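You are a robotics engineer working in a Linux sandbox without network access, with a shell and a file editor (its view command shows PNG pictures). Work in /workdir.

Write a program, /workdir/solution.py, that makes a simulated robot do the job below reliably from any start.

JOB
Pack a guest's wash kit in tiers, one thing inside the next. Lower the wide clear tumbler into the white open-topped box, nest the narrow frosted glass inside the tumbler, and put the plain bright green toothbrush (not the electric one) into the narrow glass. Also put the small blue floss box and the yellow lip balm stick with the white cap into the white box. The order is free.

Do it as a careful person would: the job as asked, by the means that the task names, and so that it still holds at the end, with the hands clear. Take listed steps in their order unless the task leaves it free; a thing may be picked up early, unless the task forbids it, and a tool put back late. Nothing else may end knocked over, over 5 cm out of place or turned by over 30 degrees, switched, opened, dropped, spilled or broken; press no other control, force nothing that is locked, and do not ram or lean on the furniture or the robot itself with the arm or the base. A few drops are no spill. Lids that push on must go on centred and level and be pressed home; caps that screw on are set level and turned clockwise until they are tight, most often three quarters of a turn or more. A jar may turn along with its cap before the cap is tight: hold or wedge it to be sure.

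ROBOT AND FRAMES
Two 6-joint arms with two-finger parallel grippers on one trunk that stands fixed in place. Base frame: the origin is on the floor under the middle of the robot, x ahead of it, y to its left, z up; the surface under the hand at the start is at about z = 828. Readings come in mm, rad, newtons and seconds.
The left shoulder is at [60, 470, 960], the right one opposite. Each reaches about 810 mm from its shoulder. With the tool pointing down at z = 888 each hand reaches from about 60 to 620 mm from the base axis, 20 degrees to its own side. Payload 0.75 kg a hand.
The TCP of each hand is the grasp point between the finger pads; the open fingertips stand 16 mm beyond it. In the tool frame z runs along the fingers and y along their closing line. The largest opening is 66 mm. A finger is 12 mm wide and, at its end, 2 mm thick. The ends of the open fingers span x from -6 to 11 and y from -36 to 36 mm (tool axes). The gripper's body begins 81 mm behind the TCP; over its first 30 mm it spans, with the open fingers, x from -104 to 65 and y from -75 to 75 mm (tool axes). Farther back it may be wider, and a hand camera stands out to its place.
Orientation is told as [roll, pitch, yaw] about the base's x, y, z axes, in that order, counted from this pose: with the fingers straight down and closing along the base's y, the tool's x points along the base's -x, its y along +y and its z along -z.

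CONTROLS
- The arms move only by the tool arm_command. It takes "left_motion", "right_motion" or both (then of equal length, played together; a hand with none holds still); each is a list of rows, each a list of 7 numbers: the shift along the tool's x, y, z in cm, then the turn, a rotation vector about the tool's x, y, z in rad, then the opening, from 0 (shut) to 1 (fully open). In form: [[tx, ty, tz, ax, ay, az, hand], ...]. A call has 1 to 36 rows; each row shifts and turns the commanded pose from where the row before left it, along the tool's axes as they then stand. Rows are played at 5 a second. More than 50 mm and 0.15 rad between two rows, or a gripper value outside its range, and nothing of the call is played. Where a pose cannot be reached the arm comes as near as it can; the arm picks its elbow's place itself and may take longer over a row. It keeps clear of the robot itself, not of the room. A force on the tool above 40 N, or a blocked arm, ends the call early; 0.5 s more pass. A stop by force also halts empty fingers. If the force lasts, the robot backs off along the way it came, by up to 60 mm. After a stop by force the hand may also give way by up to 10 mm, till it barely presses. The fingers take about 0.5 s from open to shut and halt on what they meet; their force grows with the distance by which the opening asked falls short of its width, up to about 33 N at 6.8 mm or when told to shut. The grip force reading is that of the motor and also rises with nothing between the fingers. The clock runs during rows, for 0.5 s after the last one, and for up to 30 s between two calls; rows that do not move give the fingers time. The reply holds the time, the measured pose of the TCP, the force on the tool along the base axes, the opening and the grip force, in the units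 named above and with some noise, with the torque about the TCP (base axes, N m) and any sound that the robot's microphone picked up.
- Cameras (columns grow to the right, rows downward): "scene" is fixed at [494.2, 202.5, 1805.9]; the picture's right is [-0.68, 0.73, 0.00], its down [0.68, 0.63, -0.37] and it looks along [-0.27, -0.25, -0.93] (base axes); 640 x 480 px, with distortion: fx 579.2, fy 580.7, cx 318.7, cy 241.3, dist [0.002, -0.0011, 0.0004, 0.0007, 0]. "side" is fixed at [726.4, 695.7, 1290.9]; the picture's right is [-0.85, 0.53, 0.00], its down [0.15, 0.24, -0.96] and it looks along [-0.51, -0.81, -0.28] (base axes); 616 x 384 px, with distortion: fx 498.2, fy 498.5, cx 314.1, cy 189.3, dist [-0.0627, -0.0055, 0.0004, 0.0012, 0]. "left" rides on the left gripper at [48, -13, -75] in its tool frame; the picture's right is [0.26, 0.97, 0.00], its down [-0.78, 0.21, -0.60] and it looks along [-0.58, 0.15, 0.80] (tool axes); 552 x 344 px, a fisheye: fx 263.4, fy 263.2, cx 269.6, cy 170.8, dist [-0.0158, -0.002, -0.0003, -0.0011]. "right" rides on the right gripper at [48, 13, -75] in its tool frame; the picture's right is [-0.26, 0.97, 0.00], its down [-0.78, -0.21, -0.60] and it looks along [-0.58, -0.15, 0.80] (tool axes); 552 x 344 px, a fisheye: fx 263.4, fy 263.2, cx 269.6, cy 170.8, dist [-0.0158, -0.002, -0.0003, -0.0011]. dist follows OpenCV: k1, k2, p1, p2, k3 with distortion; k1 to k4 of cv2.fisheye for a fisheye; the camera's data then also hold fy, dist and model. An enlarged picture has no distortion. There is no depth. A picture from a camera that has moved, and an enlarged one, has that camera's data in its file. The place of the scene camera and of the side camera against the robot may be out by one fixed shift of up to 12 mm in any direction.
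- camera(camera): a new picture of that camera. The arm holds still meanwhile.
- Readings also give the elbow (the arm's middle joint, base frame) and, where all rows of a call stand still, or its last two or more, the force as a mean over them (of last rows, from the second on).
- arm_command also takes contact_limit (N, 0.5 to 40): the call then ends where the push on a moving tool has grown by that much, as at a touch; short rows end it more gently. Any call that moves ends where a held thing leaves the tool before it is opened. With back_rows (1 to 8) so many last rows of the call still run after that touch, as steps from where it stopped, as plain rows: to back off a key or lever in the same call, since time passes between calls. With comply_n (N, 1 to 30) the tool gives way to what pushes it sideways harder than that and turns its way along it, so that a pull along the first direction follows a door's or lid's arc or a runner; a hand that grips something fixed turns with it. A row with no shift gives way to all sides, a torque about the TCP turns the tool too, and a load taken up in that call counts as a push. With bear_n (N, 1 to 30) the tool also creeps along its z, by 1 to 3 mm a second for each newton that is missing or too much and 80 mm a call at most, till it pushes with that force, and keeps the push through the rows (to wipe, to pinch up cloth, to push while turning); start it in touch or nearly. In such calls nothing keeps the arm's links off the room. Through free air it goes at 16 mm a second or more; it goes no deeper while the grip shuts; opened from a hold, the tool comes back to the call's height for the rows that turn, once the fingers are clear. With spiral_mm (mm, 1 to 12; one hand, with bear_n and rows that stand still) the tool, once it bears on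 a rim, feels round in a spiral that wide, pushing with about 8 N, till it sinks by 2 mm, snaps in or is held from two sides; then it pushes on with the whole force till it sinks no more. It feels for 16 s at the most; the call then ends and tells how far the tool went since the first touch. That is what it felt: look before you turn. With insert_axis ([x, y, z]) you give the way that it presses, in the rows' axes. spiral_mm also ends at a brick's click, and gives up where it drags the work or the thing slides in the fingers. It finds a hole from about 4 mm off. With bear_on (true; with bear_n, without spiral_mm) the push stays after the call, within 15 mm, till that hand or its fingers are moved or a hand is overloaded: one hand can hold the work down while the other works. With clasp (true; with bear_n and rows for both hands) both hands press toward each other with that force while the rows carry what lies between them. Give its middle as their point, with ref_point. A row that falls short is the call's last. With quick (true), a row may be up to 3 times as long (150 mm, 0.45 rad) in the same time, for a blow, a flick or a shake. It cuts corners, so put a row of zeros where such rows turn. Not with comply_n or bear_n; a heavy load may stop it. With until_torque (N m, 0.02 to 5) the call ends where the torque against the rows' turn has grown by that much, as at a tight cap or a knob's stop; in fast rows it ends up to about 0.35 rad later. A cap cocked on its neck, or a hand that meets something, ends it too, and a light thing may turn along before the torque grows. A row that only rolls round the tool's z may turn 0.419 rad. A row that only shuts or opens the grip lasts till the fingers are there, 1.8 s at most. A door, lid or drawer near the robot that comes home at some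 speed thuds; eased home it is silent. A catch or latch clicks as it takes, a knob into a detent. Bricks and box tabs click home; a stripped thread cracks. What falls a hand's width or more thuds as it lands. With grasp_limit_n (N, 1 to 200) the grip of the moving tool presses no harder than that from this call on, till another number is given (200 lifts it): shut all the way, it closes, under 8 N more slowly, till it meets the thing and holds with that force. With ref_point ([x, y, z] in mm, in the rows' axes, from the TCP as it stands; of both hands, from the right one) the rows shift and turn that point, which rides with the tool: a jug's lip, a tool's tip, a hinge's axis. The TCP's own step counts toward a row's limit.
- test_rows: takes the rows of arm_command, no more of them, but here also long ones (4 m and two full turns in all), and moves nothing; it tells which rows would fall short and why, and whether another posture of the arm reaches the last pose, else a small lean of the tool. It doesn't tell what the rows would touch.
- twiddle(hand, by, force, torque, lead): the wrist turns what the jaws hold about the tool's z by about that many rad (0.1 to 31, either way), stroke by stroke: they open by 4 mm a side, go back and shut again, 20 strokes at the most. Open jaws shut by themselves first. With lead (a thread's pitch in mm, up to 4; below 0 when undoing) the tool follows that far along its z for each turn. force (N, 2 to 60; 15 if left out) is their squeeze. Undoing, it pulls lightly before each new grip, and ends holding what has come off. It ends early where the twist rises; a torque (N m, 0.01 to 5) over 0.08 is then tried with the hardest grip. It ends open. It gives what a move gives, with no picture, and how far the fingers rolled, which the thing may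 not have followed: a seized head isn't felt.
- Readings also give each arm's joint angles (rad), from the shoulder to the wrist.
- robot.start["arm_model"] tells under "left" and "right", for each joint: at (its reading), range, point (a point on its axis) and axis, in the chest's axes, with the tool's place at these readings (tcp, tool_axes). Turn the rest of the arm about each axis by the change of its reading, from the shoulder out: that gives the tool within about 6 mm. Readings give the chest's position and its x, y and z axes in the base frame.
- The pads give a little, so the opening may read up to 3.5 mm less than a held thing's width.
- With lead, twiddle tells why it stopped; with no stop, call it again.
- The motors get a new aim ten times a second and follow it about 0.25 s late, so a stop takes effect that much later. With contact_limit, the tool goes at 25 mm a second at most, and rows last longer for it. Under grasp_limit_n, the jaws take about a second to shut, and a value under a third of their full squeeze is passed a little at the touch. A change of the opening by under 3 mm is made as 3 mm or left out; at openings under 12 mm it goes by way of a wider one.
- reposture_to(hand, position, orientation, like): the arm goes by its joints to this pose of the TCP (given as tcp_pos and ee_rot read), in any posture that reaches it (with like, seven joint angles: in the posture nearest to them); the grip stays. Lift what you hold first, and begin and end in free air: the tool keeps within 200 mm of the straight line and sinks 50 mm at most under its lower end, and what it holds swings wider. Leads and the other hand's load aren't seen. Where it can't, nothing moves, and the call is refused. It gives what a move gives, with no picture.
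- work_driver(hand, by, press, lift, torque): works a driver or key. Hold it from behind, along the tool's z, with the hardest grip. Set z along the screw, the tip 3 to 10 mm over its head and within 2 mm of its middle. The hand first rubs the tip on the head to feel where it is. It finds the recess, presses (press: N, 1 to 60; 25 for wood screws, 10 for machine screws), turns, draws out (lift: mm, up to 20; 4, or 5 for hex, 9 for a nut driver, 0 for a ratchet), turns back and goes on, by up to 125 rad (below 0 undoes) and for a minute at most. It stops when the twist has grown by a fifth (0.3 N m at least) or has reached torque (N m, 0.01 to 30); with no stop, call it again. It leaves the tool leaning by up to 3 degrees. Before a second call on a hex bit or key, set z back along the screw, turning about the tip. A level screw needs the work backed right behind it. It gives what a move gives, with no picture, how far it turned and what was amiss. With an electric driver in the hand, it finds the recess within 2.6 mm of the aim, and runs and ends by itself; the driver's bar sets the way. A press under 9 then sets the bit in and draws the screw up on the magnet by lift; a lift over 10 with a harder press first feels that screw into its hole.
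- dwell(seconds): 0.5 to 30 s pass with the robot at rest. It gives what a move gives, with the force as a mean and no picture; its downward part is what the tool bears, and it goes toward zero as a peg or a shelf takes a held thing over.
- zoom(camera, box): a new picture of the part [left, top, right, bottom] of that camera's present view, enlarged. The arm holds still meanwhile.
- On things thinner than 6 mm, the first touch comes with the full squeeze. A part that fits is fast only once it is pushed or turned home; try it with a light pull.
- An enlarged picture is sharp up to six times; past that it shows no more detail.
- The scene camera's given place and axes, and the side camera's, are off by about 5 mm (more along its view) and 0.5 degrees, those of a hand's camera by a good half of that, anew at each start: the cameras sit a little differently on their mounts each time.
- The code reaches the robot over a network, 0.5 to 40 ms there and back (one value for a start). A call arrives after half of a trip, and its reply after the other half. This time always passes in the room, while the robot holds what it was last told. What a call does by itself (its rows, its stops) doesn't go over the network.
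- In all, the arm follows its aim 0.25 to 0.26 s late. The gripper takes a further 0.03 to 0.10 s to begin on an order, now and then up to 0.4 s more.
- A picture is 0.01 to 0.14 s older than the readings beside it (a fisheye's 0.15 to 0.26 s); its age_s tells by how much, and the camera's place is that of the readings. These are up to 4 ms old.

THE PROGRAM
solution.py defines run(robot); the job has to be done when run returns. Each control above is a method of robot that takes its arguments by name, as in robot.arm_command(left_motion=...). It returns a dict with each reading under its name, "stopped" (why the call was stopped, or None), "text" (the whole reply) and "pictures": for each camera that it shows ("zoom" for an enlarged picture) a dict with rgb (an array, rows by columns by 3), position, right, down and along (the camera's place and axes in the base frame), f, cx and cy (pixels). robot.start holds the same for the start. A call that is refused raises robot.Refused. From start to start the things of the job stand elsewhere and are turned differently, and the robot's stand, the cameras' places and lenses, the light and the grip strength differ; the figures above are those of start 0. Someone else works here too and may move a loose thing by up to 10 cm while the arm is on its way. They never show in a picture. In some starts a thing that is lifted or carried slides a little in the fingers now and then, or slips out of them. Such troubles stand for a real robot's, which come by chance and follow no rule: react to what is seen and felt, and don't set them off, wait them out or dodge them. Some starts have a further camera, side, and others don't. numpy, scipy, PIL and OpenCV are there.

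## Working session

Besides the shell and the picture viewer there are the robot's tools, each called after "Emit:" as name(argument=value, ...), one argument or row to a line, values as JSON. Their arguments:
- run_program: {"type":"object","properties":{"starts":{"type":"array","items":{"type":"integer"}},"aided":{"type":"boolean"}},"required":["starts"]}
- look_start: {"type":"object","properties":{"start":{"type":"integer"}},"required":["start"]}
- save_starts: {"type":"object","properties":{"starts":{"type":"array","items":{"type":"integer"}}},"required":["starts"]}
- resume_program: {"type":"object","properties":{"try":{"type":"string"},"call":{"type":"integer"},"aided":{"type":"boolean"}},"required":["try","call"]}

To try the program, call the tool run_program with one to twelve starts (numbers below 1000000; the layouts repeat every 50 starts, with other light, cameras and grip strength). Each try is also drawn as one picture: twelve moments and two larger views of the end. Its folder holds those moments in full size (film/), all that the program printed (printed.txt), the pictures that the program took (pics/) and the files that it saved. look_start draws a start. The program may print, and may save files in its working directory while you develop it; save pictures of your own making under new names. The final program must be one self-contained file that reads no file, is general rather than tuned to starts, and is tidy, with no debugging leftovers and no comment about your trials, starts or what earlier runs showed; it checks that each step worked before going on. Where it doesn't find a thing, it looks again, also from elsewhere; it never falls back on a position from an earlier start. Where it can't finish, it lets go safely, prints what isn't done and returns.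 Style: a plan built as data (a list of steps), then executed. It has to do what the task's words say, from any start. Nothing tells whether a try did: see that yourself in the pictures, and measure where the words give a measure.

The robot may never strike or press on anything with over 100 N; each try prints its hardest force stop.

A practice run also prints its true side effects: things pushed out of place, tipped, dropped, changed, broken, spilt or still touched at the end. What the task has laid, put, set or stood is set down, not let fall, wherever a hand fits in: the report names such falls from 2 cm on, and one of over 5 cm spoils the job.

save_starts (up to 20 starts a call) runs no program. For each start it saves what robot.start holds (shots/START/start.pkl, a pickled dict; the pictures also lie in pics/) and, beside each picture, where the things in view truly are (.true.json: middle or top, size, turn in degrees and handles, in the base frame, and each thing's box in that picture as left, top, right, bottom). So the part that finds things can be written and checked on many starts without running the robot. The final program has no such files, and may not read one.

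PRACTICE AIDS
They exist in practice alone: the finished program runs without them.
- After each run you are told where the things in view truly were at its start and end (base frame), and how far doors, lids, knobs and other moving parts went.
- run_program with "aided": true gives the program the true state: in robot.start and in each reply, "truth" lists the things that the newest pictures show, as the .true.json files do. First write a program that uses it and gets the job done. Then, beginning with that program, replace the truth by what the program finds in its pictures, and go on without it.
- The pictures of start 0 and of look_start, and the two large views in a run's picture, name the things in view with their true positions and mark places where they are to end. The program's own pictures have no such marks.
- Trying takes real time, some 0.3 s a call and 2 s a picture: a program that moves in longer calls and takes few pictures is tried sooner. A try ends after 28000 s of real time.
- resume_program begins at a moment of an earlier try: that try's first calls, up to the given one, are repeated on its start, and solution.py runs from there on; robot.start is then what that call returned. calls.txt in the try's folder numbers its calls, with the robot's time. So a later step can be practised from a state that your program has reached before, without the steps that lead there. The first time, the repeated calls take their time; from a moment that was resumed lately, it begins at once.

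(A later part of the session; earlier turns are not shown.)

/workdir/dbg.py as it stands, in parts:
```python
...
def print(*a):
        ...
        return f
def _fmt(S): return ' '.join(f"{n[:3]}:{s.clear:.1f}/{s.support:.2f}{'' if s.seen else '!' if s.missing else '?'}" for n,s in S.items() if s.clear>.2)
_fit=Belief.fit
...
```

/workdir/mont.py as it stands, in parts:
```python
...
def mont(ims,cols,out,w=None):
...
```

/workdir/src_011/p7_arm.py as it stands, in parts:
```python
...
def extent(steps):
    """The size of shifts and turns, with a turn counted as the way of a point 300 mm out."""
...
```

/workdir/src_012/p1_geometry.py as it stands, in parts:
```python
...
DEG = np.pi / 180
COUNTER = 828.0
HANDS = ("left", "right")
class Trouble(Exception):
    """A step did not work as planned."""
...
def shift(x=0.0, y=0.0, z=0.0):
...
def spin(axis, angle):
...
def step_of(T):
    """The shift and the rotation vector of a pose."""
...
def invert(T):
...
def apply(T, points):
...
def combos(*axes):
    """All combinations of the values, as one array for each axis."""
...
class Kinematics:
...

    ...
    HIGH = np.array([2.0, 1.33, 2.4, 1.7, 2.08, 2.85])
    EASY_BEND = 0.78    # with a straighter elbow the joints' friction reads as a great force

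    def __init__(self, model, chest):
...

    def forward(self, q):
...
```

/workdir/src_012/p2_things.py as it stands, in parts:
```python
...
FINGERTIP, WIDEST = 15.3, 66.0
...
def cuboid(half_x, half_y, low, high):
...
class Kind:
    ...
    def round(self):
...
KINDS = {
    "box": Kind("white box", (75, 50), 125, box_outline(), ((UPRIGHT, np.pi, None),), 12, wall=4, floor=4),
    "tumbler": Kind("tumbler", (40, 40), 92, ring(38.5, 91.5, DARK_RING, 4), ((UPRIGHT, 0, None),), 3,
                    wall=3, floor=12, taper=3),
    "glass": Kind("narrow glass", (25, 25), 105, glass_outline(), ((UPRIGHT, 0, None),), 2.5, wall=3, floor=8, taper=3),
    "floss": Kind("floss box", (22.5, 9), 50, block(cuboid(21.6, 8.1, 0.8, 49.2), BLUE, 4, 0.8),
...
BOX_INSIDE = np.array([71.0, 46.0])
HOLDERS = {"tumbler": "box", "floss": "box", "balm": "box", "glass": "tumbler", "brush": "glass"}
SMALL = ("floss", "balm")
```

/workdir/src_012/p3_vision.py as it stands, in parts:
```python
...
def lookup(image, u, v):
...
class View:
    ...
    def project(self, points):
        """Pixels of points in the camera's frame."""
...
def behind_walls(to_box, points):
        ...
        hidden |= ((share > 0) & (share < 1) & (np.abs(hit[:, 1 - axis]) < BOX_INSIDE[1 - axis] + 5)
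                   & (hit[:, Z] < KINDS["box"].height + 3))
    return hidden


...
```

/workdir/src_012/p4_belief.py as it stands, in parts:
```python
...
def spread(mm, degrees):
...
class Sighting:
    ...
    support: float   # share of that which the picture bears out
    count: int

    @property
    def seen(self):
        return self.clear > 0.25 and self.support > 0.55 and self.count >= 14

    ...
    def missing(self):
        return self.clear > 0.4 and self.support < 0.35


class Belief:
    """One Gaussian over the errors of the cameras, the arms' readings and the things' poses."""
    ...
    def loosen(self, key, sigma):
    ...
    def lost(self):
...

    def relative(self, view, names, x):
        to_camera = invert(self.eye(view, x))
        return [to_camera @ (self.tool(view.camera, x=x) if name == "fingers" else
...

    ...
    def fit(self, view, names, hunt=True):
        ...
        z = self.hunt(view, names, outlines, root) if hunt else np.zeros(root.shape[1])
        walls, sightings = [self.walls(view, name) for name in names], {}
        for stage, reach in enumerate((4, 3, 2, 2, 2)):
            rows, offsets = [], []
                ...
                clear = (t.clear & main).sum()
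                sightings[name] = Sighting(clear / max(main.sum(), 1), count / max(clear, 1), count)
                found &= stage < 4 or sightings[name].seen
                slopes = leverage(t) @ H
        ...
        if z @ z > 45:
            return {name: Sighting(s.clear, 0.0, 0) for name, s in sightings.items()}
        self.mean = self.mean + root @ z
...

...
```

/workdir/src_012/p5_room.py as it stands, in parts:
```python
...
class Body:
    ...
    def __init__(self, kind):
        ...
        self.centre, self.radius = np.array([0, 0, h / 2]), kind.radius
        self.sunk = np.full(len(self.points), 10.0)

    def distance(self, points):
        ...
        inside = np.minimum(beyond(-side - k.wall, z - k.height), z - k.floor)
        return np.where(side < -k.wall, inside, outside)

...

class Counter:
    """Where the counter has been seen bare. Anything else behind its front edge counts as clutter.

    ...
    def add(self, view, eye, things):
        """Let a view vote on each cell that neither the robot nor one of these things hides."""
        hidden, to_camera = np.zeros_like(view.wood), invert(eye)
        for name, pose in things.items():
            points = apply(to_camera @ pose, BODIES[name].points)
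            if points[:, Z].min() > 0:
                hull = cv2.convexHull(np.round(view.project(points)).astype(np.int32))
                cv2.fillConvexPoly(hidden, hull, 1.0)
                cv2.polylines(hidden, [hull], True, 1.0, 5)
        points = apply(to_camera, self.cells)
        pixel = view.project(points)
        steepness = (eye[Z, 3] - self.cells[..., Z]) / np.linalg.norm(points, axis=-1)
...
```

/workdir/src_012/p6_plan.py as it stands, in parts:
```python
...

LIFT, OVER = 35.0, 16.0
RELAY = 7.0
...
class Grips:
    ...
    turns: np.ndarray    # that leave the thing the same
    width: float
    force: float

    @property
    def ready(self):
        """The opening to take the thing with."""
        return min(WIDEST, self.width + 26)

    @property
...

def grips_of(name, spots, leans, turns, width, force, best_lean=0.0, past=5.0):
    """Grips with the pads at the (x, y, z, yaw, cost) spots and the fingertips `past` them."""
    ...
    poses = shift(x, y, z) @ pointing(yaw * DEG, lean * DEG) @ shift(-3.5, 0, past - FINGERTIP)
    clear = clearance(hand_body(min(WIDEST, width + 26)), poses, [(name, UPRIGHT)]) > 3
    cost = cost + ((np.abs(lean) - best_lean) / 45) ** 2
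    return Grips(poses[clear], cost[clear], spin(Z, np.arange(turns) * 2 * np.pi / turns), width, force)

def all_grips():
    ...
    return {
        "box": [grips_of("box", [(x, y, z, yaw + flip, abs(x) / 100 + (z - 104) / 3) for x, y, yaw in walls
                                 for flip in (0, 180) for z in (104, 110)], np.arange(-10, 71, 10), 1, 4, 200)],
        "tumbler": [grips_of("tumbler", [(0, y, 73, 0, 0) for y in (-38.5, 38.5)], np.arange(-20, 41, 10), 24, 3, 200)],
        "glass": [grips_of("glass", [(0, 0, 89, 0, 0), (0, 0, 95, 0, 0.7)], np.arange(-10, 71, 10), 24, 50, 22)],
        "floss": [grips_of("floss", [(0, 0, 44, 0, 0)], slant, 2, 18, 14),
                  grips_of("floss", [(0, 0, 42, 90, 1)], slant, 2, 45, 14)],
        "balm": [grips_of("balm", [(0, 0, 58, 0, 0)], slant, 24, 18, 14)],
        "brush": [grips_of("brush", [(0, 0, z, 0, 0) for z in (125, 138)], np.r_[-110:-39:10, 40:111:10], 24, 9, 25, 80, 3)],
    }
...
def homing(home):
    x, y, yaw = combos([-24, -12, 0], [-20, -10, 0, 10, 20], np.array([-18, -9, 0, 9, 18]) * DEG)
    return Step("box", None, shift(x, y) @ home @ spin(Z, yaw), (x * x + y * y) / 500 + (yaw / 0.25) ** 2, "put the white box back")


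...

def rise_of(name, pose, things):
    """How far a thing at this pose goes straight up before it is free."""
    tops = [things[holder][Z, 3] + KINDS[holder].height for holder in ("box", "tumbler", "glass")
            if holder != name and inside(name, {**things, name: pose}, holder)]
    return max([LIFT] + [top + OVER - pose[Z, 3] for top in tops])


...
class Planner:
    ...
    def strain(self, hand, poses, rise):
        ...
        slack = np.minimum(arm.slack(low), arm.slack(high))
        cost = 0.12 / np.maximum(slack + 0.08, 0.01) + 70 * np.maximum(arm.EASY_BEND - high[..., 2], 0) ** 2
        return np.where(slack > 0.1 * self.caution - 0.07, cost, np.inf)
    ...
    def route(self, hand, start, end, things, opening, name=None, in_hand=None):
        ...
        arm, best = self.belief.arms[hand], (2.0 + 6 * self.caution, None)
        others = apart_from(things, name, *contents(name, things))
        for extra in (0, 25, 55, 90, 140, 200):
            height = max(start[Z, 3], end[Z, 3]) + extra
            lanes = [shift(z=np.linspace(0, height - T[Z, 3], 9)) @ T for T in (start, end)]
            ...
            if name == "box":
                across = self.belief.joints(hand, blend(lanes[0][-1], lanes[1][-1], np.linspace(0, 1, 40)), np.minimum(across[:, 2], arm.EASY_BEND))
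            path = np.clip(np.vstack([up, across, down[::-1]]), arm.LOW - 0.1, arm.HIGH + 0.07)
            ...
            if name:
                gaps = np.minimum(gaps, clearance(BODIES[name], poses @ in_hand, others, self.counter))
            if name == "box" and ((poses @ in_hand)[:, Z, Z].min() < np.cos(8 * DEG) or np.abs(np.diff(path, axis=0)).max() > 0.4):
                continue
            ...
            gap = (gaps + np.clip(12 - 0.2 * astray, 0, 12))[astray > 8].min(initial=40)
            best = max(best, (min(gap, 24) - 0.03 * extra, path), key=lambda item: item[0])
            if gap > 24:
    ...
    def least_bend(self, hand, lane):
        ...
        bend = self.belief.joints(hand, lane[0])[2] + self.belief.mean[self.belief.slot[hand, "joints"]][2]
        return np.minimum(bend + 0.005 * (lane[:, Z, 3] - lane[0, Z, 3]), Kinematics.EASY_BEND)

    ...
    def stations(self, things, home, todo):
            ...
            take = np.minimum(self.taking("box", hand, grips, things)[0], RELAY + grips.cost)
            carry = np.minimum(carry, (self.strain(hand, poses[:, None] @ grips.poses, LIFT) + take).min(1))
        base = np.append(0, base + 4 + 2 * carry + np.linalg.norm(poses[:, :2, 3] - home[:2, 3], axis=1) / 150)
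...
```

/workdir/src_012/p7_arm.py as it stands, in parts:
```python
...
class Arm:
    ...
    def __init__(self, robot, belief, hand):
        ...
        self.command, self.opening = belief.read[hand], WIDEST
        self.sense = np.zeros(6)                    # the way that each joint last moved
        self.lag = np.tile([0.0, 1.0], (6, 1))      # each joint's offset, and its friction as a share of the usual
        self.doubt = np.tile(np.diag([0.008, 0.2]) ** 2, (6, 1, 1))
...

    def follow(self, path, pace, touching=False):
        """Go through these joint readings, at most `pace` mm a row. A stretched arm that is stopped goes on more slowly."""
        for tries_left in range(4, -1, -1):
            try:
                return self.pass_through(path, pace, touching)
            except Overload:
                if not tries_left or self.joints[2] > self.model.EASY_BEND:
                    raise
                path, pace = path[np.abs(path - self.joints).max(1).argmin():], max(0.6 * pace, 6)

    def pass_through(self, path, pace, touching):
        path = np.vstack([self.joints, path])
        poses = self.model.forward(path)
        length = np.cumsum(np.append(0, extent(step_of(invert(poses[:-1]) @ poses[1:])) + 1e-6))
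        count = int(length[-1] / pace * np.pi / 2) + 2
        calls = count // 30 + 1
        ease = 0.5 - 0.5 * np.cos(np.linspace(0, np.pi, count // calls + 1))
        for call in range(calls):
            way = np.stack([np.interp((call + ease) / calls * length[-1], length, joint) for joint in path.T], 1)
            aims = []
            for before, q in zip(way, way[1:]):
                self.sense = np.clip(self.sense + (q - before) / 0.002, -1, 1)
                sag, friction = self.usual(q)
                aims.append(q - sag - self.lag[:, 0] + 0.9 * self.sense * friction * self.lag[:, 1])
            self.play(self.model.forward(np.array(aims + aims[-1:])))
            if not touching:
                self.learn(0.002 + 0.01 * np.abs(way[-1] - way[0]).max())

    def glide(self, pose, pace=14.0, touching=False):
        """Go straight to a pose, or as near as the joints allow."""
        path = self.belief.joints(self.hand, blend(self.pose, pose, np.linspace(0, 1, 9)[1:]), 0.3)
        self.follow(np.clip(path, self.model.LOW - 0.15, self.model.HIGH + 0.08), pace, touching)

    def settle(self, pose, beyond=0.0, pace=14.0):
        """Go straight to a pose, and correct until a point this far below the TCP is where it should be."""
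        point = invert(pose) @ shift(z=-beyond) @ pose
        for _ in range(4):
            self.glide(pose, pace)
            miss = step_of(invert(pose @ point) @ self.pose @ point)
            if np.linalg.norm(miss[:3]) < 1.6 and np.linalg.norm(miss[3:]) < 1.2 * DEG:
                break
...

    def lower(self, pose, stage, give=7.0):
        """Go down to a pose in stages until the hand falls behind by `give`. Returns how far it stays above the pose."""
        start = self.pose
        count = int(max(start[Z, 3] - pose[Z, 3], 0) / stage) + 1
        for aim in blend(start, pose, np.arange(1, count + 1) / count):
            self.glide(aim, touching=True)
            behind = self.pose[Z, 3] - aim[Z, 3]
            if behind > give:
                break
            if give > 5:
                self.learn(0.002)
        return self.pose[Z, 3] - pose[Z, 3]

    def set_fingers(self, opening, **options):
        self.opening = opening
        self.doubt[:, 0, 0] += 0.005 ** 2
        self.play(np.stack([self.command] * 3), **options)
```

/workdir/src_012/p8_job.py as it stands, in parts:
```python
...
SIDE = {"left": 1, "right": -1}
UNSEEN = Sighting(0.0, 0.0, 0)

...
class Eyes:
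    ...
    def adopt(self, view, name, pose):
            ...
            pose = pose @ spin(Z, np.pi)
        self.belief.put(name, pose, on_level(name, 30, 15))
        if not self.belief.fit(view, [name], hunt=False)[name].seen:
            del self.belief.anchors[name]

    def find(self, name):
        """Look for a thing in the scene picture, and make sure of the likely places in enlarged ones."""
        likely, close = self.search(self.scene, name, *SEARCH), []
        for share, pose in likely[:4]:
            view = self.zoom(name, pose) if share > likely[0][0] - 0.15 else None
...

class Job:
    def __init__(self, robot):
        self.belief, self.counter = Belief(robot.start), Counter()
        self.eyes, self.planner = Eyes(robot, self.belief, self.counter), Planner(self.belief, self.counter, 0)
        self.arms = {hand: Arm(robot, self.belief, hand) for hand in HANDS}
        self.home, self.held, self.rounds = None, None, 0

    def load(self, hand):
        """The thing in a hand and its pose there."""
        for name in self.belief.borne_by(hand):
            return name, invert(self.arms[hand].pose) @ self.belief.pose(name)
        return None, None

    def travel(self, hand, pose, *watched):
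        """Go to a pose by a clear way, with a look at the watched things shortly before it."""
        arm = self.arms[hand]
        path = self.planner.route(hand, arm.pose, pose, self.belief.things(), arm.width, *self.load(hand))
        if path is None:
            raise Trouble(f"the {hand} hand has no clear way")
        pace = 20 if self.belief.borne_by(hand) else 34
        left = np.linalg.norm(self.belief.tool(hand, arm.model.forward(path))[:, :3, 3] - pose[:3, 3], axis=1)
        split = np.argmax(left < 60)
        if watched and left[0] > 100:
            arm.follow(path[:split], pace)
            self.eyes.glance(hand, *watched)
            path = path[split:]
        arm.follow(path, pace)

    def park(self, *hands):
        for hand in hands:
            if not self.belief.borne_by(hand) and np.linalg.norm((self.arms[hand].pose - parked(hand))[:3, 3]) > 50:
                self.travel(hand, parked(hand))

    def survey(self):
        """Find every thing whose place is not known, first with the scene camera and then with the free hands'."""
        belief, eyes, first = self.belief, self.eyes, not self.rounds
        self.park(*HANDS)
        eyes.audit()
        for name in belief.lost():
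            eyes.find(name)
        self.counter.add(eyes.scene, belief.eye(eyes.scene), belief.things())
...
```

```bash
cd /workdir && python3 - <<'E'
import re
def sub(f,a,b,n=1):
    s=open(f).read(); assert s.count(a)>=1,(f,a); assert n==0 or s.count(a)==n,(f,a,s.count(a)); open(f,'w').write(s.replace(a,b))
f='src/p5_room.py'
sub(f,"return np.where(side < -k.wall, inside, outside)","return np.where((side < -k.wall) & (z > 0), inside, outside)")
sub(f,"self.sunk = np.full(len(self.points), 10.0)","self.sunk = np.full(len(self.points), 10.0 if kind.round else 30.0)")
sub(f,'''        hidden, to_camera = np.zeros_like(view.wood), invert(eye)
        for name, pose in things.items():
            points = apply(to_camera @ pose, BODIES[name].points)
            if points[:, Z].min() > 0:
                hull = cv2.convexHull(np.round(view.project(points)).astype(np.int32))
                cv2.fillConvexPoly(hidden, hull, 1.0)
                cv2.polylines(hidden, [hull], True, 1.0, 5)
        points = apply(to_camera, self.cells)
''','''        hidden = silhouettes(view, eye, things.items())
        points = apply(invert(eye), self.cells)
''')
sub(f,'''class Counter:
''','''def silhouettes(view, eye, things):
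    """A mask of the pixels that these (name, pose) things cover."""
    mask = np.zeros_like(view.wood)
    for name, pose in things:
        points = apply(invert(eye) @ pose, BODIES[name].points)
        if points[:, Z].max() > 0:
            hull = cv2.convexHull(np.round(view.project(points[points[:, Z] > 0]).clip(-5000, 5000)).astype(np.int32))
            cv2.fillConvexPoly(mask, hull, 1.0)
            cv2.polylines(mask, [hull], True, 1.0, 5)
    return mask


class Counter:
''')
f='src/p4_belief.py'
sub(f,'''    count: int

''','''    count: int
    bare: float      # share of the outline that has not even a glass before it

''')
sub(f,"return self.clear > 0.4 and self.support < 0.35","return self.bare > 0.4 and self.support < 0.35")
sub(f,'''                sightings[name] = Sighting(clear / max(main.sum(), 1), count / max(clear, 1), count)
''','''                bare = (t.clear & main & (lookup(screens[i], *t.pixel.T) < 0.5)).sum()
                sightings[name] = Sighting(clear / max(main.sum(), 1), count / max(clear, 1), count, bare / max(main.sum(), 1))
''')
sub(f,'''        walls, sightings = [self.walls(view, name) for name in names], {}
''','''        walls, screens, sightings = [self.walls(view, name) for name in names], [self.screen(view, name) for name in names], {}
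''')
sub(f,"return {name: Sighting(s.clear, 0.0, 0) for name, s in sightings.items()}","return {name: replace(sighting, support=0.0) for name, sighting in sightings.items()}")
sub(f,'''    def relative(self, view, names, x):
''','''    def screen(self, view, name):
        """A mask of the pixels where other things may stand before this one."""
        eye, things = self.eye(view), self.things()
        away = {other: np.linalg.norm((pose @ KINDS[other].middle - eye)[:3, 3]) for other, pose in things.items()}
        return silhouettes(view, eye, [(other, things[other]) for other in things if other != name
                                       and away[other] < away.get(name, 0) and not inside(other, things)])

    def relative(self, view, names, x):
''')
f='src/p3_vision.py'
sub(f,'''                   & (hit[:, Z] < KINDS["box"].height + 3))
    return hidden
''','''                   & (hit[:, Z] < KINDS["box"].height + 3) & (hit[:, Z] > -3))
    share = -eye[Z] / (ray[:, Z] + 1e-9)
    return hidden | (share > 0) & (share < 0.99) & (np.abs(eye + share[:, None] * ray)[:, :2] < BOX_INSIDE + 5).all(1)
''')
f='src/p1_geometry.py'
sub(f,'''    EASY_BEND = 0.78    # with a straighter elbow the joints' friction reads as a great force
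''','''    EASY_BEND, LEAST_BEND = 1.05, 0.78    # the straighter the elbow, the greater a force the joints' friction reads as
''')
f='src/p6_plan.py'
sub(f,"LIFT, OVER = 35.0, 16.0","LIFT, SKIM, OVER = 35.0, 12.0, 16.0")
sub(f,'''    width: float
    force: float

    @property
    def ready(self):
        """The opening to take the thing with."""
        return min(WIDEST, self.width + 26)
''','''    width: float
    force: float
    ready: float         # the opening to take the thing with
''')
sub(f,"def grips_of(name, spots, leans, turns, width, force, best_lean=0.0, past=5.0):","def grips_of(name, spots, leans, turns, width, force, ready, best_lean=0.0, past=5.0):")
sub(f,"hand_body(min(WIDEST, width + 26))","hand_body(ready)")
sub(f,"2 * np.pi / turns), width, force)","2 * np.pi / turns), width, force, ready)")
sub(f,"abs(x) / 100 + (z - 104) / 3)","abs(x) / 40 + (z - 104) / 3)")
sub(f,"np.arange(-10, 71, 10), 1, 4, 200)]","np.arange(-10, 71, 10), 1, 4, 200, 25)]")
sub(f,"24, 3, 200)]","24, 3, 200, 29)]")
sub(f,"24, 50, 22)]","24, 50, 22, WIDEST)]")
sub(f,"slant, 2, 18, 14)","slant, 2, 18, 14, 44)")
sub(f,"slant, 2, 45, 14)","slant, 2, 45, 14, WIDEST)")
sub(f,"slant, 24, 18, 14)","slant, 24, 18, 14, 44)")
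sub(f,"24, 9, 25, 80, 3)]","24, 9, 25, 35, 80, 3)]")
sub(f,'''    x, y, yaw = combos([-24, -12, 0], [-20, -10, 0, 10, 20], np.array([-18, -9, 0, 9, 18]) * DEG)
    return Step("box", None, shift(x, y) @ home @ spin(Z, yaw), (x * x + y * y) / 500 + (yaw / 0.25) ** 2, "put the white box back")
''','''    off, way, yaw = combos([3, 17, 31], np.arange(105, 256, 25) * DEG, np.arange(-18, 19, 9) * DEG)
    targets = shift(off * np.cos(way), off * np.sin(way)) @ home @ spin(Z, yaw)
    return Step("box", None, targets, (off / 28) ** 2 + (yaw / 0.27) ** 2, "put the white box back")
''')
sub(f,'''def rise_of(name, pose, things):
    """How far a thing at this pose goes straight up before it is free."""
    tops = [things[holder][Z, 3] + KINDS[holder].height for holder in ("box", "tumbler", "glass")
            if holder != name and inside(name, {**things, name: pose}, holder)]
    return max([LIFT] + [top + OVER - pose[Z, 3] for top in tops])
''','''def holders_of(name):
    return [HOLDERS[name], *holders_of(HOLDERS[name])] if name in HOLDERS else []


def rise_of(name, pose, things):
    """How far a thing at this pose is lifted straight up before it is free. The box only skims the counter."""
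    tops = [things[holder][Z, 3] + KINDS[holder].height for holder in holders_of(name) if inside(name, {**things, name: pose}, holder)]
    return max([SKIM if name == "box" else LIFT] + [top + OVER - pose[Z, 3] for top in tops])
''')
sub(f,"70 * np.maximum(arm.EASY_BEND - high[..., 2], 0) ** 2","26 * np.maximum(arm.EASY_BEND - high[..., 2], 0) ** 2")
sub(f,'''        others = apart_from(things, name, *contents(name, things))
        for extra in (0, 25, 55, 90, 140, 200):
''','''        others, heavy = apart_from(things, name, *contents(name, things)), name == "box" and contents(name, things)
        for extra in (0,) if heavy and self.caution else (0, 25, 55, 90, 140, 200):
''')
sub(f,"np.minimum(across[:, 2], arm.EASY_BEND))","np.minimum(across[:, 2], arm.EASY_BEND))")
sub(f,'''                gaps = np.minimum(gaps, clearance(BODIES[name], poses @ in_hand, others, self.counter))
''','''                sag = shift(z=-SKIM if name == "box" else 0)
                gaps = np.minimum(gaps, clearance(BODIES[name], sag @ poses @ in_hand, others, self.counter))
''')
sub(f,"(min(gap, 24) - 0.03 * extra, path)","(min(gap, 24) - (0.2 if heavy else 0.03) * extra, path)")
sub(f,"Kinematics.EASY_BEND)","Kinematics.LEAST_BEND)")
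sub(f,"self.strain(hand, poses[:, None] @ grips.poses, LIFT) + take","self.strain(hand, poses[:, None] @ grips.poses, SKIM) + take")
E
sed -n 1,30p src/p7_arm.py >/dev/null; grep -n "EASY_BEND\|LEAST_BEND" src/*.py | cut -c1-170
```

```text
src/p1_geometry.py:115:    EASY_BEND, LEAST_BEND = 1.05, 0.78    # the straighter the elbow, the greater a force the joints' friction reads as
src/p6_plan.py:167:        cost = 0.12 / np.maximum(slack + 0.08, 0.01) + 26 * np.maximum(arm.EASY_BEND - high[..., 2], 0) ** 2
src/p6_plan.py:221:                across = self.belief.joints(hand, blend(lanes[0][-1], lanes[1][-1], np.linspace(0, 1, 40)), np.minimum(across[:, 2], arm.EASY_BEND))
src/p6_plan.py:240:        return np.minimum(bend + 0.005 * (lane[:, Z, 3] - lane[0, Z, 3]), Kinematics.LEAST_BEND)
src/p7_arm.py:62:                if not tries_left or self.joints[2] > self.model.EASY_BEND:
```

```bash
cd /workdir && python3 - <<'E'
def sub(f,a,b,n=1):
    s=open(f).read(); assert s.count(a)==n,(f,a,s.count(a)); open(f,'w').write(s.replace(a,b))
f='src/p4_belief.py'
sub(f,'''        return silhouettes(view, eye, [(other, things[other]) for other in things if other != name
                                       and away[other] < away.get(name, 0) and not inside(other, things)])
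''','''        return silhouettes(view, eye, [(other, things[other]) for other in things if away[other] < away.get(name, 0)])
''')
f='src/p7_arm.py'
s=open(f).read()
a=s.index("    def follow(self"); b=s.index("    def glide(self")
s=s[:a]+'''    def follow(self, path, pace, touching=False):
        """Go through these joint readings, at most `pace` mm a row. A stretched arm that is stopped goes on by inches."""
        for tries_left in (2, 1, 0):
            try:
                return self.pass_through(path, pace, touching)
            except Overload:
                if not tries_left or self.joints[2] > self.model.EASY_BEND:
                    raise
                self.inch_below = max(self.inch_below, self.joints[2] + 0.15)
                path = path[np.abs(path - self.joints).max(1).argmin():]

    def pass_through(self, path, pace, touching):
        path = np.vstack([self.joints, path])
        poses = self.model.forward(path)
        length = np.cumsum(np.append(0, extent(step_of(invert(poses[:-1]) @ poses[1:])) + 1e-6))
        count = int(length[-1] / pace * np.pi / 2) + 2
        calls = count // 30 + 1
        ease = 0.5 - 0.5 * np.cos(np.linspace(0, np.pi, count // calls + 1))
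        for call in range(calls):
            way = np.stack([np.interp((call + ease) / calls * length[-1], length, joint) for joint in path.T], 1)
            stages = [stage for before, q in zip(way, way[1:]) for stage in self.stages(before, q)]
            for first in range(0, len(stages), 32):
                aims = [self.aim(*stage) for stage in stages[first:first + 32]]
                self.play(self.model.forward(np.array(aims + aims[-1:])))
            if not touching:
                self.learn(0.002 + 0.01 * np.abs(way[-1] - way[0]).max())

    def stages(self, before, q):
        """The rows for one step, as (joints, their change, those that rest).

        By inches, shoulder and elbow take turns, so that their friction does not add up to a false force.
        """
        change = q - before
        if min(before[2], q[2]) > self.inch_below or change[1] * change[2] > 0:
            return [(q, change, [])]
        count, rows = int(max(abs(change[1]) / 0.01, abs(change[2]) / 0.02)) + 1, []
        for point in np.linspace(before, q, count + 1)[1:]:
            halfway = point - change / count * [0, 0, 1, 0, 1, 0]
            rows += [(halfway, np.sign(change), [2])] * 2 + [(point, np.sign(change), [1])] * 2
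        return rows

    def aim(self, q, change, resting_joints):
        """The command that brings the joints to q."""
        self.sense = np.clip(self.sense + change / 0.002, -1, 1)
        self.sense[resting_joints] = 0
        sag, friction = self.usual(q)
        return q - sag - self.lag[:, 0] + 0.9 * self.sense * friction * self.lag[:, 1]

'''+s[b:]
open(f,'w').write(s)
sub(f,'''        self.sense = np.zeros(6)                    # the way that each joint last moved
''','''        self.inch_below = 0.0                       # the bend of the elbow under which the arm goes by inches
        self.sense = np.zeros(6)                    # the way that each joint last moved
''')
sub(f,'''            self.glide(aim, touching=True)
            behind = self.pose[Z, 3] - aim[Z, 3]
            if behind > give:
                break
            if give > 5:
                self.learn(0.002)
        return self.pose[Z, 3] - pose[Z, 3]
''','''            self.glide(aim, touching=True)
            height = self.pose[Z, 3]
            if height - aim[Z, 3] > give:
                if landing:
                    break
                self.glide(shift(z=-5) @ aim, touching=True)
                if height - self.pose[Z, 3] < 2.5:
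                    break
            if not landing:
                self.learn(0.004)
        return self.pose[Z, 3] - pose[Z, 3]
''')
sub(f,'''    def lower(self, pose, stage, give=7.0):
        """Go down to a pose in stages until the hand falls behind by `give`. Returns how far it stays above the pose."""
        start = self.pose
''','''    def lower(self, pose, stage, landing=False):
        """Go down to a pose in stages until the hand no longer follows. Returns how far it stays above the pose."""
        start, give = self.pose, 4.5 if landing else 7.0
''')
E
grep -n "lower" runs/012_start4/log.txt runs/012_start11/log.txt | head -12 | cut -c1-150; grep -h "  lower" runs/012_*/log.txt | awk '{print}' | python3 -c "
import sys,re,numpy as np
z=[float(re.search(r'lower \[([^\]]*)\]',l)[1].split()[2]) for l in sys.stdin]; print(len(z),np.round(np.percentile(z,[0,5,25,50,75,90,95,100]),1))"
```

```text
runs/012_start4/log.txt:25:[47 85s]   lower [-0.3 -0.7  0.6] F [0.5, 1.3, 4.8]
runs/012_start4/log.txt:41:[71 109s]   lower [-0.6  0.8  1.4] F [1.5, 0.2, 3.3]
runs/012_start4/log.txt:42:[75 114s]   lower [2.1 1.2 7.3] F [5.6, 1.6, 10.4]
runs/012_start4/log.txt:54:[92 134s]   lower [-0.3  1.1 23.5] F [9.1, 18.7, 4.0]
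runs/012_start4/log.txt:63:[110 183s]   lower [ 1.  -0.1  0.2] F [2.2, 4.1, 6.7]
runs/012_start4/log.txt:78:[132 206s]   lower [-0.3  0.7 -1.9] F [17.6, 13.7, 3.4]
runs/012_start4/log.txt:80:[137 213s]   lower [-0.7  0.   0.7] F [0.2, 1.5, 4.0]
runs/012_start4/log.txt:81:[141 218s]   lower [ 2.2 -0.4  6.5] F [3.3, 1.7, 10.9]
runs/012_start4/log.txt:93:[157 235s]   lower [-0.2  0.1  2. ] F [0.7, 3.3, 5.8]
runs/012_start4/log.txt:108:[179 259s]   lower [1.  0.  1.4] F [2.9, 2.5, 6.5]
runs/012_start4/log.txt:110:[184 267s]   lower [0.4 2.1 0.9] F [2.3, 2.4, 5.9]
runs/012_start4/log.txt:111:[188 271s]   lower [-0.2  0.4  2.9] F [3.8, 3.3, 10.3]
345 [-2.4 -0.6  0.9  1.6  5.2  8.1  9.3 23.8]
```

```bash
cd /workdir && python3 - <<'E'
f='src/p7_arm.py'
s=open(f).read()
a=s.index("    def stages(self"); b=s.index("    def aim(self")
s=s[:a]+'''    def stages(self, before, q):
        """The rows for one step, as (joints, their change, those that rest).

        By inches, shoulder and elbow take turns, the one that lifts first, so that their friction does not add up.
        """
        change = q - before
        if min(before[2], q[2]) > self.inch_below:
            return [(q, change, [])]
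        count, rows = int(max(abs(change[1]) / 0.01, abs(change[2]) / 0.02)) + 1, []
        first, second = (1, 2) if change[1] < change[2] else (2, 1)
        for point in np.linspace(before, q, count + 1)[1:]:
            halfway = point - change / count * (np.arange(6) == second)
            rows += [(halfway, np.sign(change), [second])] * 2 + [(point, np.sign(change), [first])] * 2
        return rows

'''+s[b:]
open(f,'w').write(s)

f='src/p8_job.py'
s=open(f).read()
def sub(a,b,n=1):
    global s
    assert s.count(a)==n,(a,s.count(a)); s=s.replace(a,b)
sub("UNSEEN = Sighting(0.0, 0.0, 0)","UNSEEN = Sighting(0.0, 0.0, 0, 0.0)")
sub('''        self.belief.put(name, pose, on_level(name, 30, 15))
        if not self.belief.fit(view, [name], hunt=False)[name].seen:
            del self.belief.anchors[name]

    def find(self, name):
        """Look for a thing in the scene picture, and make sure of the likely places in enlarged ones."""
        likely, close = self.search(self.scene, name, *SEARCH), []
''','''        anchors = dict(self.belief.anchors)
        self.belief.put(name, pose, on_level(name, 30, 15))
        if not self.belief.fit(view, [name], hunt=False)[name].seen:
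            self.belief.anchors = anchors

    def find(self, name, low=SEARCH[0], high=SEARCH[1]):
        """Look for a thing in the scene picture, and make sure of the likely places in enlarged ones."""
        likely, close = self.search(self.scene, name, low, high), []
''')
a=s.index("class Job:")
s=s[:a]+'''class Job:
    def __init__(self, robot):
        self.belief, self.counter = Belief(robot.start), Counter()
        self.eyes, self.planner = Eyes(robot, self.belief, self.counter), Planner(self.belief, self.counter, 0)
        self.arms = {hand: Arm(robot, self.belief, hand) for hand in HANDS}
        self.home = None       # where the box stood when it was first taken
        self.held = None       # the move that is under way
        self.origin = None     # where the held thing was taken from
        self.searches = 0

    def load(self, hand):
        """The thing in a hand and its pose there. The box sags in the fingers but rights itself as it is set down."""
        for name in self.belief.borne_by(hand):
            return name, invert(self.held.grip) if name == "box" else invert(self.arms[hand].pose) @ self.belief.pose(name)
        return None, None

    def travel(self, hand, pose, *watched):
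        """Go to a pose by a clear way, with a look at the watched things shortly before it."""
        arm = self.arms[hand]
        path = self.planner.route(hand, arm.pose, pose, self.belief.things(), arm.width, *self.load(hand))
        if path is None:
            raise Trouble(f"the {hand} hand has no clear way")
        pace = 20 if self.belief.borne_by(hand) else 34
        left = np.linalg.norm(self.belief.tool(hand, arm.model.forward(path))[:, :3, 3] - pose[:3, 3], axis=1)
        split = np.argmax(left < 60)
        if watched and left[0] > 100:
            arm.follow(path[:split], pace)
            self.eyes.glance(hand, *watched)
            path = path[split:]
        arm.follow(path, pace)

    def park(self, *hands):
        for hand in hands:
            if not self.belief.borne_by(hand) and np.linalg.norm((self.arms[hand].pose - parked(hand))[:3, 3]) > 50:
                self.travel(hand, parked(hand))

    def look_over(self):
        """Find with the scene camera the things whose places are not known."""
        self.eyes.audit()
        for name in self.belief.lost():
            self.eyes.find(name)
        self.counter.add(self.eyes.scene, self.belief.eye(self.eyes.scene), self.belief.things())

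    def survey(self):
        """Find every thing, first with the scene camera and then with the hands'. The first survey also maps the counter."""
        belief, first = self.belief, not self.searches
        self.park(*HANDS)
        self.look_over()
        if self.held and belief.lost():
            self.eyes.find_from(self.held.hand)
        if self.held and belief.lost() and self.held.name != "box":    # the loaded arm may hide it
            self.travel(self.held.hand, shift(z=KINDS["box"].height + OVER) @ self.origin @ self.held.grip)
            self.look_over()
            self.eyes.find_from(self.held.hand)
        self.searches += bool(first or belief.lost())
        for hand in HANDS:
            for pose in lookouts(hand):
                if (first or belief.lost()) and not self.held:
                    self.travel(hand, pose)
                    self.eyes.find_from(hand)
            self.park(hand)

    def watch(self):
        for name in self.eyes.audit():
            raise Trouble(f"the {KINDS[name].title} is not where it was")

    def pick(self, move):
        """Take a thing, lift it, and make sure that it came along."""
        arm, belief, name = self.arms[move.hand], self.belief, move.name

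        def above(z):
            return shift(z=z) @ belief.pose(name) @ move.grip

        rise = rise_of(name, belief.pose(name), belief.things())
        self.park(*set(HANDS) - {move.hand})
        self.watch()
        arm.set_fingers(move.grips.ready)
        self.travel(move.hand, above(max(rise, LIFT) + 4), name)
        if name == "brush":    # its handle looks the same when it is pushed along
            belief.loosen(name, on_level(name, 12, 2))
        self.eyes.glance(move.hand, name)
        arm.settle(above(max(rise, LIFT) - 3))
        self.eyes.glance(move.hand, name)
        if arm.lower(above(0), 18) > 8:
            raise Trouble(f"the fingers met something above the {KINDS[name].title}")
        arm.settle(above(0))
        self.origin = belief.pose(name)
        if name == "box" and self.home is None:
            self.home = self.origin
        arm.set_fingers(0, grasp_limit_n=move.grips.force)
        if not max(0.8, move.grips.width - 6) < arm.width < move.grips.width + 3.5:
            arm.set_fingers(move.grips.ready)
            belief.forget(name)
            raise Trouble(f"the fingers missed the {KINDS[name].title}")
        belief.put(name, self.origin, spread(2, 3), move.hand)
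        self.held = replace(move, grip=invert(self.origin) @ arm.pose)
        arm.glide(shift(z=rise) @ arm.pose)
        self.check_hold()
        self.eyes.glance(move.hand, name)

    def holds(self):
        return self.arms[self.held.hand].width > max(0.8, self.held.grips.width * 0.6 - 1.5)

    def check_hold(self):
        if not self.holds():
            raise Trouble(f"the {KINDS[self.held.name].title} has left the fingers")

    def aim(self, step):
        """The target for the held thing as it now sits in the fingers, in its holder's frame."""
        hand, things = self.held.hand, self.belief.things()
        grips = replace(self.held.grips, poses=invert(self.load(hand)[1])[None], cost=np.zeros(1))
        targets = step.poses(things)[:, None] @ grips.turns
        cost = self.planner.leaving(step, hand, grips, things)[..., 0] + extent(step_of(invert(self.held.target) @ targets)) / 60
        if not np.isfinite(cost).any():
            raise Trouble(f"there is no room to {step.words}")
        self.held.target = targets[np.unravel_index(cost.argmin(), cost.shape)]
        return invert(self.belief.frame(step.holder)) @ self.held.target

    def place(self, step):
        """Set the held thing down, let go and draw the hand back."""
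        move, belief, name = self.held, self.belief, step.name
        arm, watched = self.arms[move.hand], [name] + ["box"] * bool(step.holder)
        target = self.aim(step)

        def above(z):
            return shift(z=z) @ belief.frame(step.holder) @ target @ invert(self.load(move.hand)[1])

        rise = rise_of(name, move.target, belief.things())
        self.travel(move.hand, above(rise + 6), *watched)
        self.watch()
        for _ in range(1 if name == "box" else 2):
            belief.loosen(name, spread(1.5, 2))
            self.eyes.glance(move.hand, *watched)
            self.check_hold()
            arm.settle(above(rise), KINDS[name].height * 0.7)
        if step.holder:
            if arm.lower(above(rise - OVER - 14), 10) > 7:
                raise Trouble(f"the {KINDS[name].title} caught on a rim")
            arm.settle(above(rise - OVER - 24))
        short = arm.lower(above(8), 25) + 8
        if short < 15:
            short = arm.lower(above(-8), 5, landing=True) - 8
        if short > (24 if name in SMALL and step.holder else 17):
            raise Trouble(f"the {KINDS[name].title} did not go all the way down")
        self.check_hold()
        self.let_go(step.holder)

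    def let_go(self, holder):
        move, belief = self.held, self.belief
        arm, name = self.arms[move.hand], move.name
        pose, leaning = resting(belief.pose(name), holder, belief.things()), name == "brush" and holder
        arm.set_fingers(WIDEST if leaning else move.grips.loose if holder else move.grips.ready)
        belief.put(name, pose, spread((8, 8, 1), (9, 9, 50)) if leaning else on_level(name, 4, 5), holder)
        self.held = None
        if leaning:    # going up, a finger would lift it by its head
            arm.glide(arm.pose @ shift(z=-65))
        else:
            arm.glide(above_free(arm.pose, belief.things()))
        if name not in self.eyes.glance(move.hand, name):
            self.park(move.hand)
            self.eyes.view("scene")
            self.confirm(name)

    def confirm(self, name):
        """Make sure that a thing shows where it was put or, if its holder hides it, that it is not beside that."""
        if not self.eyes.closely(name).seen:
            anchor, place = self.belief.anchors[name], self.belief.pose(name)[:2, 3]
            self.eyes.find(name, place - 170, place + 170)
            if self.belief.anchors[name] is not anchor:
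                raise Trouble(f"the {KINDS[name].title} did not stay where it was put")

    def do(self, step):
        move = self.planner.move(step, self.belief.things())
        if move is None:
            raise Trouble(f"no hand can {step.words}")
        self.pick(move)
        self.place(step)

    def back_off(self):
        """After a trouble: open fingers that have lost their hold, and lift the hands clear."""
        if self.held and not self.holds():
            move, self.held = self.held, None
            self.belief.forget(move.name)
            self.arms[move.hand].set_fingers(max(move.grips.loose, self.arms[move.hand].width + 6))
        for hand, arm in self.arms.items():
            name = self.load(hand)[0]
            if name:
                pose = self.belief.pose(name)
                rise = rise_of(name, pose, self.belief.things())
                if rise > LIFT or pose[Z, 3] < COUNTER + rise:
                    arm.glide(shift(z=rise) @ arm.pose)
            elif arm.pose[Z, 3] < COUNTER + 150:
                arm.glide(above_free(arm.pose, self.belief.things()))

    def unload(self):
        """Stand the held thing on a free place, or where it came from while another thing's place is not known."""
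        name = self.held.name
        if self.belief.lost() and name != "box" or name == "brush":
            self.held.target = self.origin
            self.place(setting(name, self.origin, f"put the {KINDS[name].title} back"))
        else:
            self.place(self.planner.aside(name, self.belief.things()))

    def attempt(self):
        self.back_off()
        self.survey()
        if self.held:
            self.unload()
            self.survey()
        if self.belief.lost():
            raise Trouble("not found: " + ", ".join(KINDS[name].title for name in self.belief.lost()))
        things = self.belief.things()
        plan = Planner(self.belief, self.counter, 1).plan(things, things["box"] if self.home is None else self.home)
        print("Plan:", "; ".join(step.words for step in plan))
        for step in plan:
            self.do(step)
        self.park(*HANDS)
        self.watch()
        for name in HOLDERS:
            self.confirm(name)


def above_free(pose, things):
    """The pose straight above this one at which the fingertips are clear of what stands under them."""
    tops = [(pose_ @ KINDS[name].middle)[Z, 3] * 2 - pose_[Z, 3] for name, pose_ in things.items()
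            if np.linalg.norm((pose_ @ KINDS[name].middle)[:2, 3] - pose[:2, 3]) < max(KINDS[name].half) + 25]
    return shift(z=max([pose[Z, 3] + LIFT] + [top + FINGERTIP + 15 for top in tops]) - pose[Z, 3]) @ pose


def run(robot):
    job = Job(robot)
    for _ in range(10):
        try:
            job.attempt()
            return
        except Trouble as trouble:
            print("Trouble:", trouble)
            if job.searches > 3:
                return
'''
open(f,'w').write(s)
E
sed -i 's/clear>.2)/clear>.2)/' dbg.py
(python3 t9.py $(seq 0 2 39) > /tmp/a.txt 2>&1 &  python3 t9.py $(seq 1 2 39) > /tmp/b.txt 2>&1; wait); cat /tmp/a.txt /tmp/b.txt | sort -n | cut -c1-210
```

```text
Still running in the background as job /tmp/bash_jobs.1000/3af1d7764802 (pid 4634).
```

```bash
cat /tmp/bash_jobs.1000/3af1d7764802/stdout | cut -c1-200
```

```text
0 16s box@420,240,-93 l30:2 | tum l0:3 | flo@360,100 l20:2 | flo l0:7 | bal@300,40 r20:1 | bal l10:4 | gla@380,80 r50:3 | gla l10:3 | box@482,86,-3 l10:8 | bru l70:3
1 9s box@360,240,99 l30:2 | tum l0:3 | flo l0:10 | bal@340,20 r20:1 | bal l10:4 | gla@340,60 r30:2 | gla l10:3 | box@433,32,-162 l30:5 | bru r70:3
2 126s box@420,220,19 l40:5 | tum l0:5 | flo l0:7 | bal@340,20 r20:1 | bal l10:4 | box@461,-41,49 l40:5 | gla r30:6 | bru r70:3
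3 11s box@420,320,84 l30:2 | tum l0:3 | flo l0:6 | bal@340,20 r20:1 | bal l10:4 | gla@320,20 r20:1 | gla l10:3 | box@488,54,169 l10:12 | bru r70:4
4 12s box@440,-160,-100 r40:3 | tum r20:5 | flo r0:6 | bal r0:5 | gla r20:4 | box@515,-15,-130 r40:6 | bru r70:4
5 16s box@480,-280,164 r50:3 | tum r0:3 | flo@320,-40 l20:1 | flo r0:6 | bal r10:4 | gla r30:5 | box@542,-10,-175 r40:6 | bru r70:4
6 17s box@440,0,92 r50:7 | box@460,320,92 l30:2 | tum l0:3 | flo l0:6 | bal@360,20 r20:1 | bal l10:4 | gla@380,20 r30:2 | gla l20:4 | box@460,20,32 l30:4 | box@597,-28,69 r50:8 | bru r70:7
7 25s box@400,220,-93 l40:9 | tum l0:3 | flo l0:9 | bal@360,40 r30:2 | bal l10:4 | gla@380,80 r50:4 | gla l10:3 | box@592,57,-168 l40:6 | bru l70:5
8 25s box@460,-260,-109 r40:5 | tum r10:3 | flo@320,-40 l20:1 | flo r0:6 | bal r10:4 | gla r20:4 | box@585,-73,-94 r40:5 | bru r70:4
9 61s box@400,380,102 l30:2 | tum l0:3 | flo l0:6 | bal@340,20 r20:1 | bal l10:4 | box@420,260,72 l0:3 | box@529,77,162 l30:5 | gla@360,0 r20:1 | gla l30:10 | bru l50:5
10 25s box@400,-260,175 r50:4 | tum r20:5 | flo@320,-20 l30:2 | flo r0:7 | bal r20:6 | gla r0:4 | box@567,-46,-155 r50:6 | bru r70:4
11 29s box@460,380,-92 l40:5 | tum l10:3 | flo@460,240 l30:3 | flo l0:9 | bal@360,40 r30:2 | bal l10:4 | gla@380,40 r30:2 | gla l20:4 | box@576,61,-11 l40:6 | bru l70:4
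12 17s box@440,-220,-105 r30:4 | tum r0:3 | flo@280,-20 l10:1 | flo r0:6 | bal r10:4 | gla r20:4 | box@511,-60,-59 r30:4 | bru r60:3
13 14s box@440,-240,6 r40:3 | tum@380,0 l20:2 | tum r10:4 | flo@360,-20 l20:2 | flo r0:8 | bal r10:5 | gla r40:11 | box@566,-125,97 r30:4 | bru r70:4
14 13s tum l10:3 | flo l0:6 | bal@260,20 r20:2 | bal l0:5 | gla r40:9 | bru l70:3
15 59s box@440,220,49 l50:3 | tum l10:3 | flo l0:6 | bal@340,20 r20:1 | bal l10:4 | gla@360,0 r20:1 | gla l20:4 | box@440,140,49 l10:3 | box@532,51,22 l40:13 | bru r70:4
16 25s box@360,180,82 l50:4 | tum l0:3 | flo l0:7 | bal@340,20 r20:1 | bal l10:4 | gla@320,-20 r10:1 | gla l20:4 | box@526,-36,157 l50:7 | bru r70:4
17 34s box@320,220,-122 l50:3 | tum l0:3 | flo l0:8 | bal@300,40 r20:1 | bal l10:4 | gla@300,60 r30:2 | gla l0:3 | box@492,-8,177 l40:4 | bru r70:3
18 65s no way was found to do the steps that are left
19 24s box@480,-240,-12 r50:4 | tum@340,-40 l20:2 | tum r10:3 | flo@320,-40 l20:2 | flo r0:6 | bal r10:5 | gla r20:4 | box@560,-27,-7 r40:5 | bru r70:4
20 32s box@380,-200,-173 r40:3 | tum@320,-80 l30:2 | tum r0:3 | flo@320,-80 l30:3 | flo r0:6 | bal r10:4 | gla r20:4 | box@567,-74,-143 r40:6 | bru r70:4
21 41s box@460,300,108 l10:2 | tum l0:3 | flo l0:7 | bal@340,20 r20:1 | bal l10:4 | gla@320,20 r20:1 | gla l10:3 | box@373,39,18 l10:4 | bru r70:3
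22 10s box@380,220,78 l30:2 | tum l0:3 | flo l0:6 | bal@340,20 r20:2 | bal l10:4 | gla@320,20 r20:1 | gla l10:3 | box@456,48,168 l10:9 | bru r70:4
23 31s box@300,100,-101 r40:2 | tum l0:3 | flo l0:7 | bal@260,-60 r0:1 | bal l20:6 | gla r30:10 | box@380,120,-146 l0:3 | box@490,23,-152 l40:6 | bru r70:3
24 17s box@420,160,3 l50:3 | tum l20:6 | flo l0:7 | bal@360,20 r20:1 | bal l10:5 | gla@380,20 r30:2 | gla l20:4 | box@569,17,-56 l50:7 | bru r70:5
25 16s box@320,-240,-7 r30:4 | tum@360,0 l20:2 | tum r10:3 | flo r0:9 | bal r10:5 | gla r0:3 | box@543,-75,-58 r40:5 | bru r70:3
26 15s box@380,-240,-5 r40:2 | tum@320,0 l10:1 | tum r0:3 | flo@320,-20 l20:2 | flo r0:7 | bal r10:5 | gla r10:4 | box@520,-27,79 r40:5 | bru r70:4
27 72s box@420,340,64 l50:4 | tum l0:3 | flo l0:6 | bal@340,20 r20:1 | bal l10:4 | gla@340,60 r30:2 | gla l10:3 | box@534,9,133 l40:8 | bru r70:4
28 97s no way was found to do the steps that are left
29 32s box@440,240,-134 l50:7 | tum l10:3 | flo l0:7 | bal@340,20 r20:2 | bal l10:4 | gla@360,0 r20:1 | gla l20:4 | box@460,220,-104 l0:3 | box@560,-4,-56 l50:11 | bru r70:4
30 10s box@400,180,-110 l40:3 | tum l0:3 | flo l0:10 | bal@300,0 r10:1 | bal l10:4 | box@468,-27,-51 l40:6 | gla r40:6 | bru r60:3
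31 109s box@420,-240,-21 r40:3 | tum@380,0 l20:2 | tum r10:4 | flo@360,-120 l40:3 | flo r0:6 | bal r10:5 | gla r20:5 | box@608,-133,38 r40:5 | bru r70:4
32 11s box@380,260,49 l40:2 | tum l0:3 | flo l0:10 | bal@340,20 r20:1 | bal l10:4 | box@440,-21,4 l30:4 | gla r40:9 | bru r70:3
33 12s box@380,-300,-7 r30:4 | tum@340,-20 l20:1 | tum r0:3 | flo@320,-40 l20:2 | flo r0:6 | bal r10:4 | gla r0:4 | box@500,-240,-97 r0:3 | box@529,-73,-67 r30:4 | bru r70:3
34 44s box@420,-280,158 r30:2 | tum r0:3 | flo@280,-20 l10:1 | flo r0:6 | bal r10:4 | gla r10:4 | box@460,-200,143 r0:3 | box@439,-19,-141 r20:4 | bru r60:4
35 12s box@460,-280,30 r40:10 | tum r20:5 | flo r0:6 | bal r10:4 | gla r20:4 | box@586,-40,90 r40:6 | bru r70:5
36 10s box@380,160,-163 l40:3 | tum l0:3 | flo@380,280 l30:3 | flo l0:7 | bal@340,20 r20:1 | bal l10:4 | gla@380,20 r30:2 | gla l20:4 | box@493,50,-154 l40:5 | bru r70:4
37 9s box@440,260,33 l30:2 | tum l10:4 | flo l0:7 | bal@360,20 r20:1 | bal l10:4 | gla@380,20 r30:2 | gla l20:4 | box@445,24,13 l40:6 | bru r70:3
38 82s no way was found to do the steps that are left
39 8s box@460,-240,157 r50:3 | tum@340,0 l10:1 | tum r10:3 | flo@320,-20 l20:2 | flo r0:7 | bal r10:4 | gla r30:6 | box@532,-61,157 r30:4 | bru r70:3
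```

```bash
cd /workdir && cat > t18.py <<'E'
from t12 import *
ims=[]
for s in map(int,sys.argv[1:]):
    b,c,th=setup(s); P=Planner(b,c,1); im=draw(c,th)[::-1,::-1].copy()
    for T,e in P.stations(th,th['box'],list(HOLDERS))[:8]:
        if T is None: continue
        p=(apply(T,cuboid(75,50,0,0)[:,:,0].reshape(4,3)[[0,1,3,2]])[:,:2]-c.CORNER)/5*4+2
        cv2.polylines(im,[p[:,::-1].astype(np.int32)],True,(0,255,0),1)
    ims.append(im[::-1,::-1].copy())
mont(ims,2,'v/a.png',700)
E
python3 t18.py 18 28 38 15
```

```text
(no output)
```

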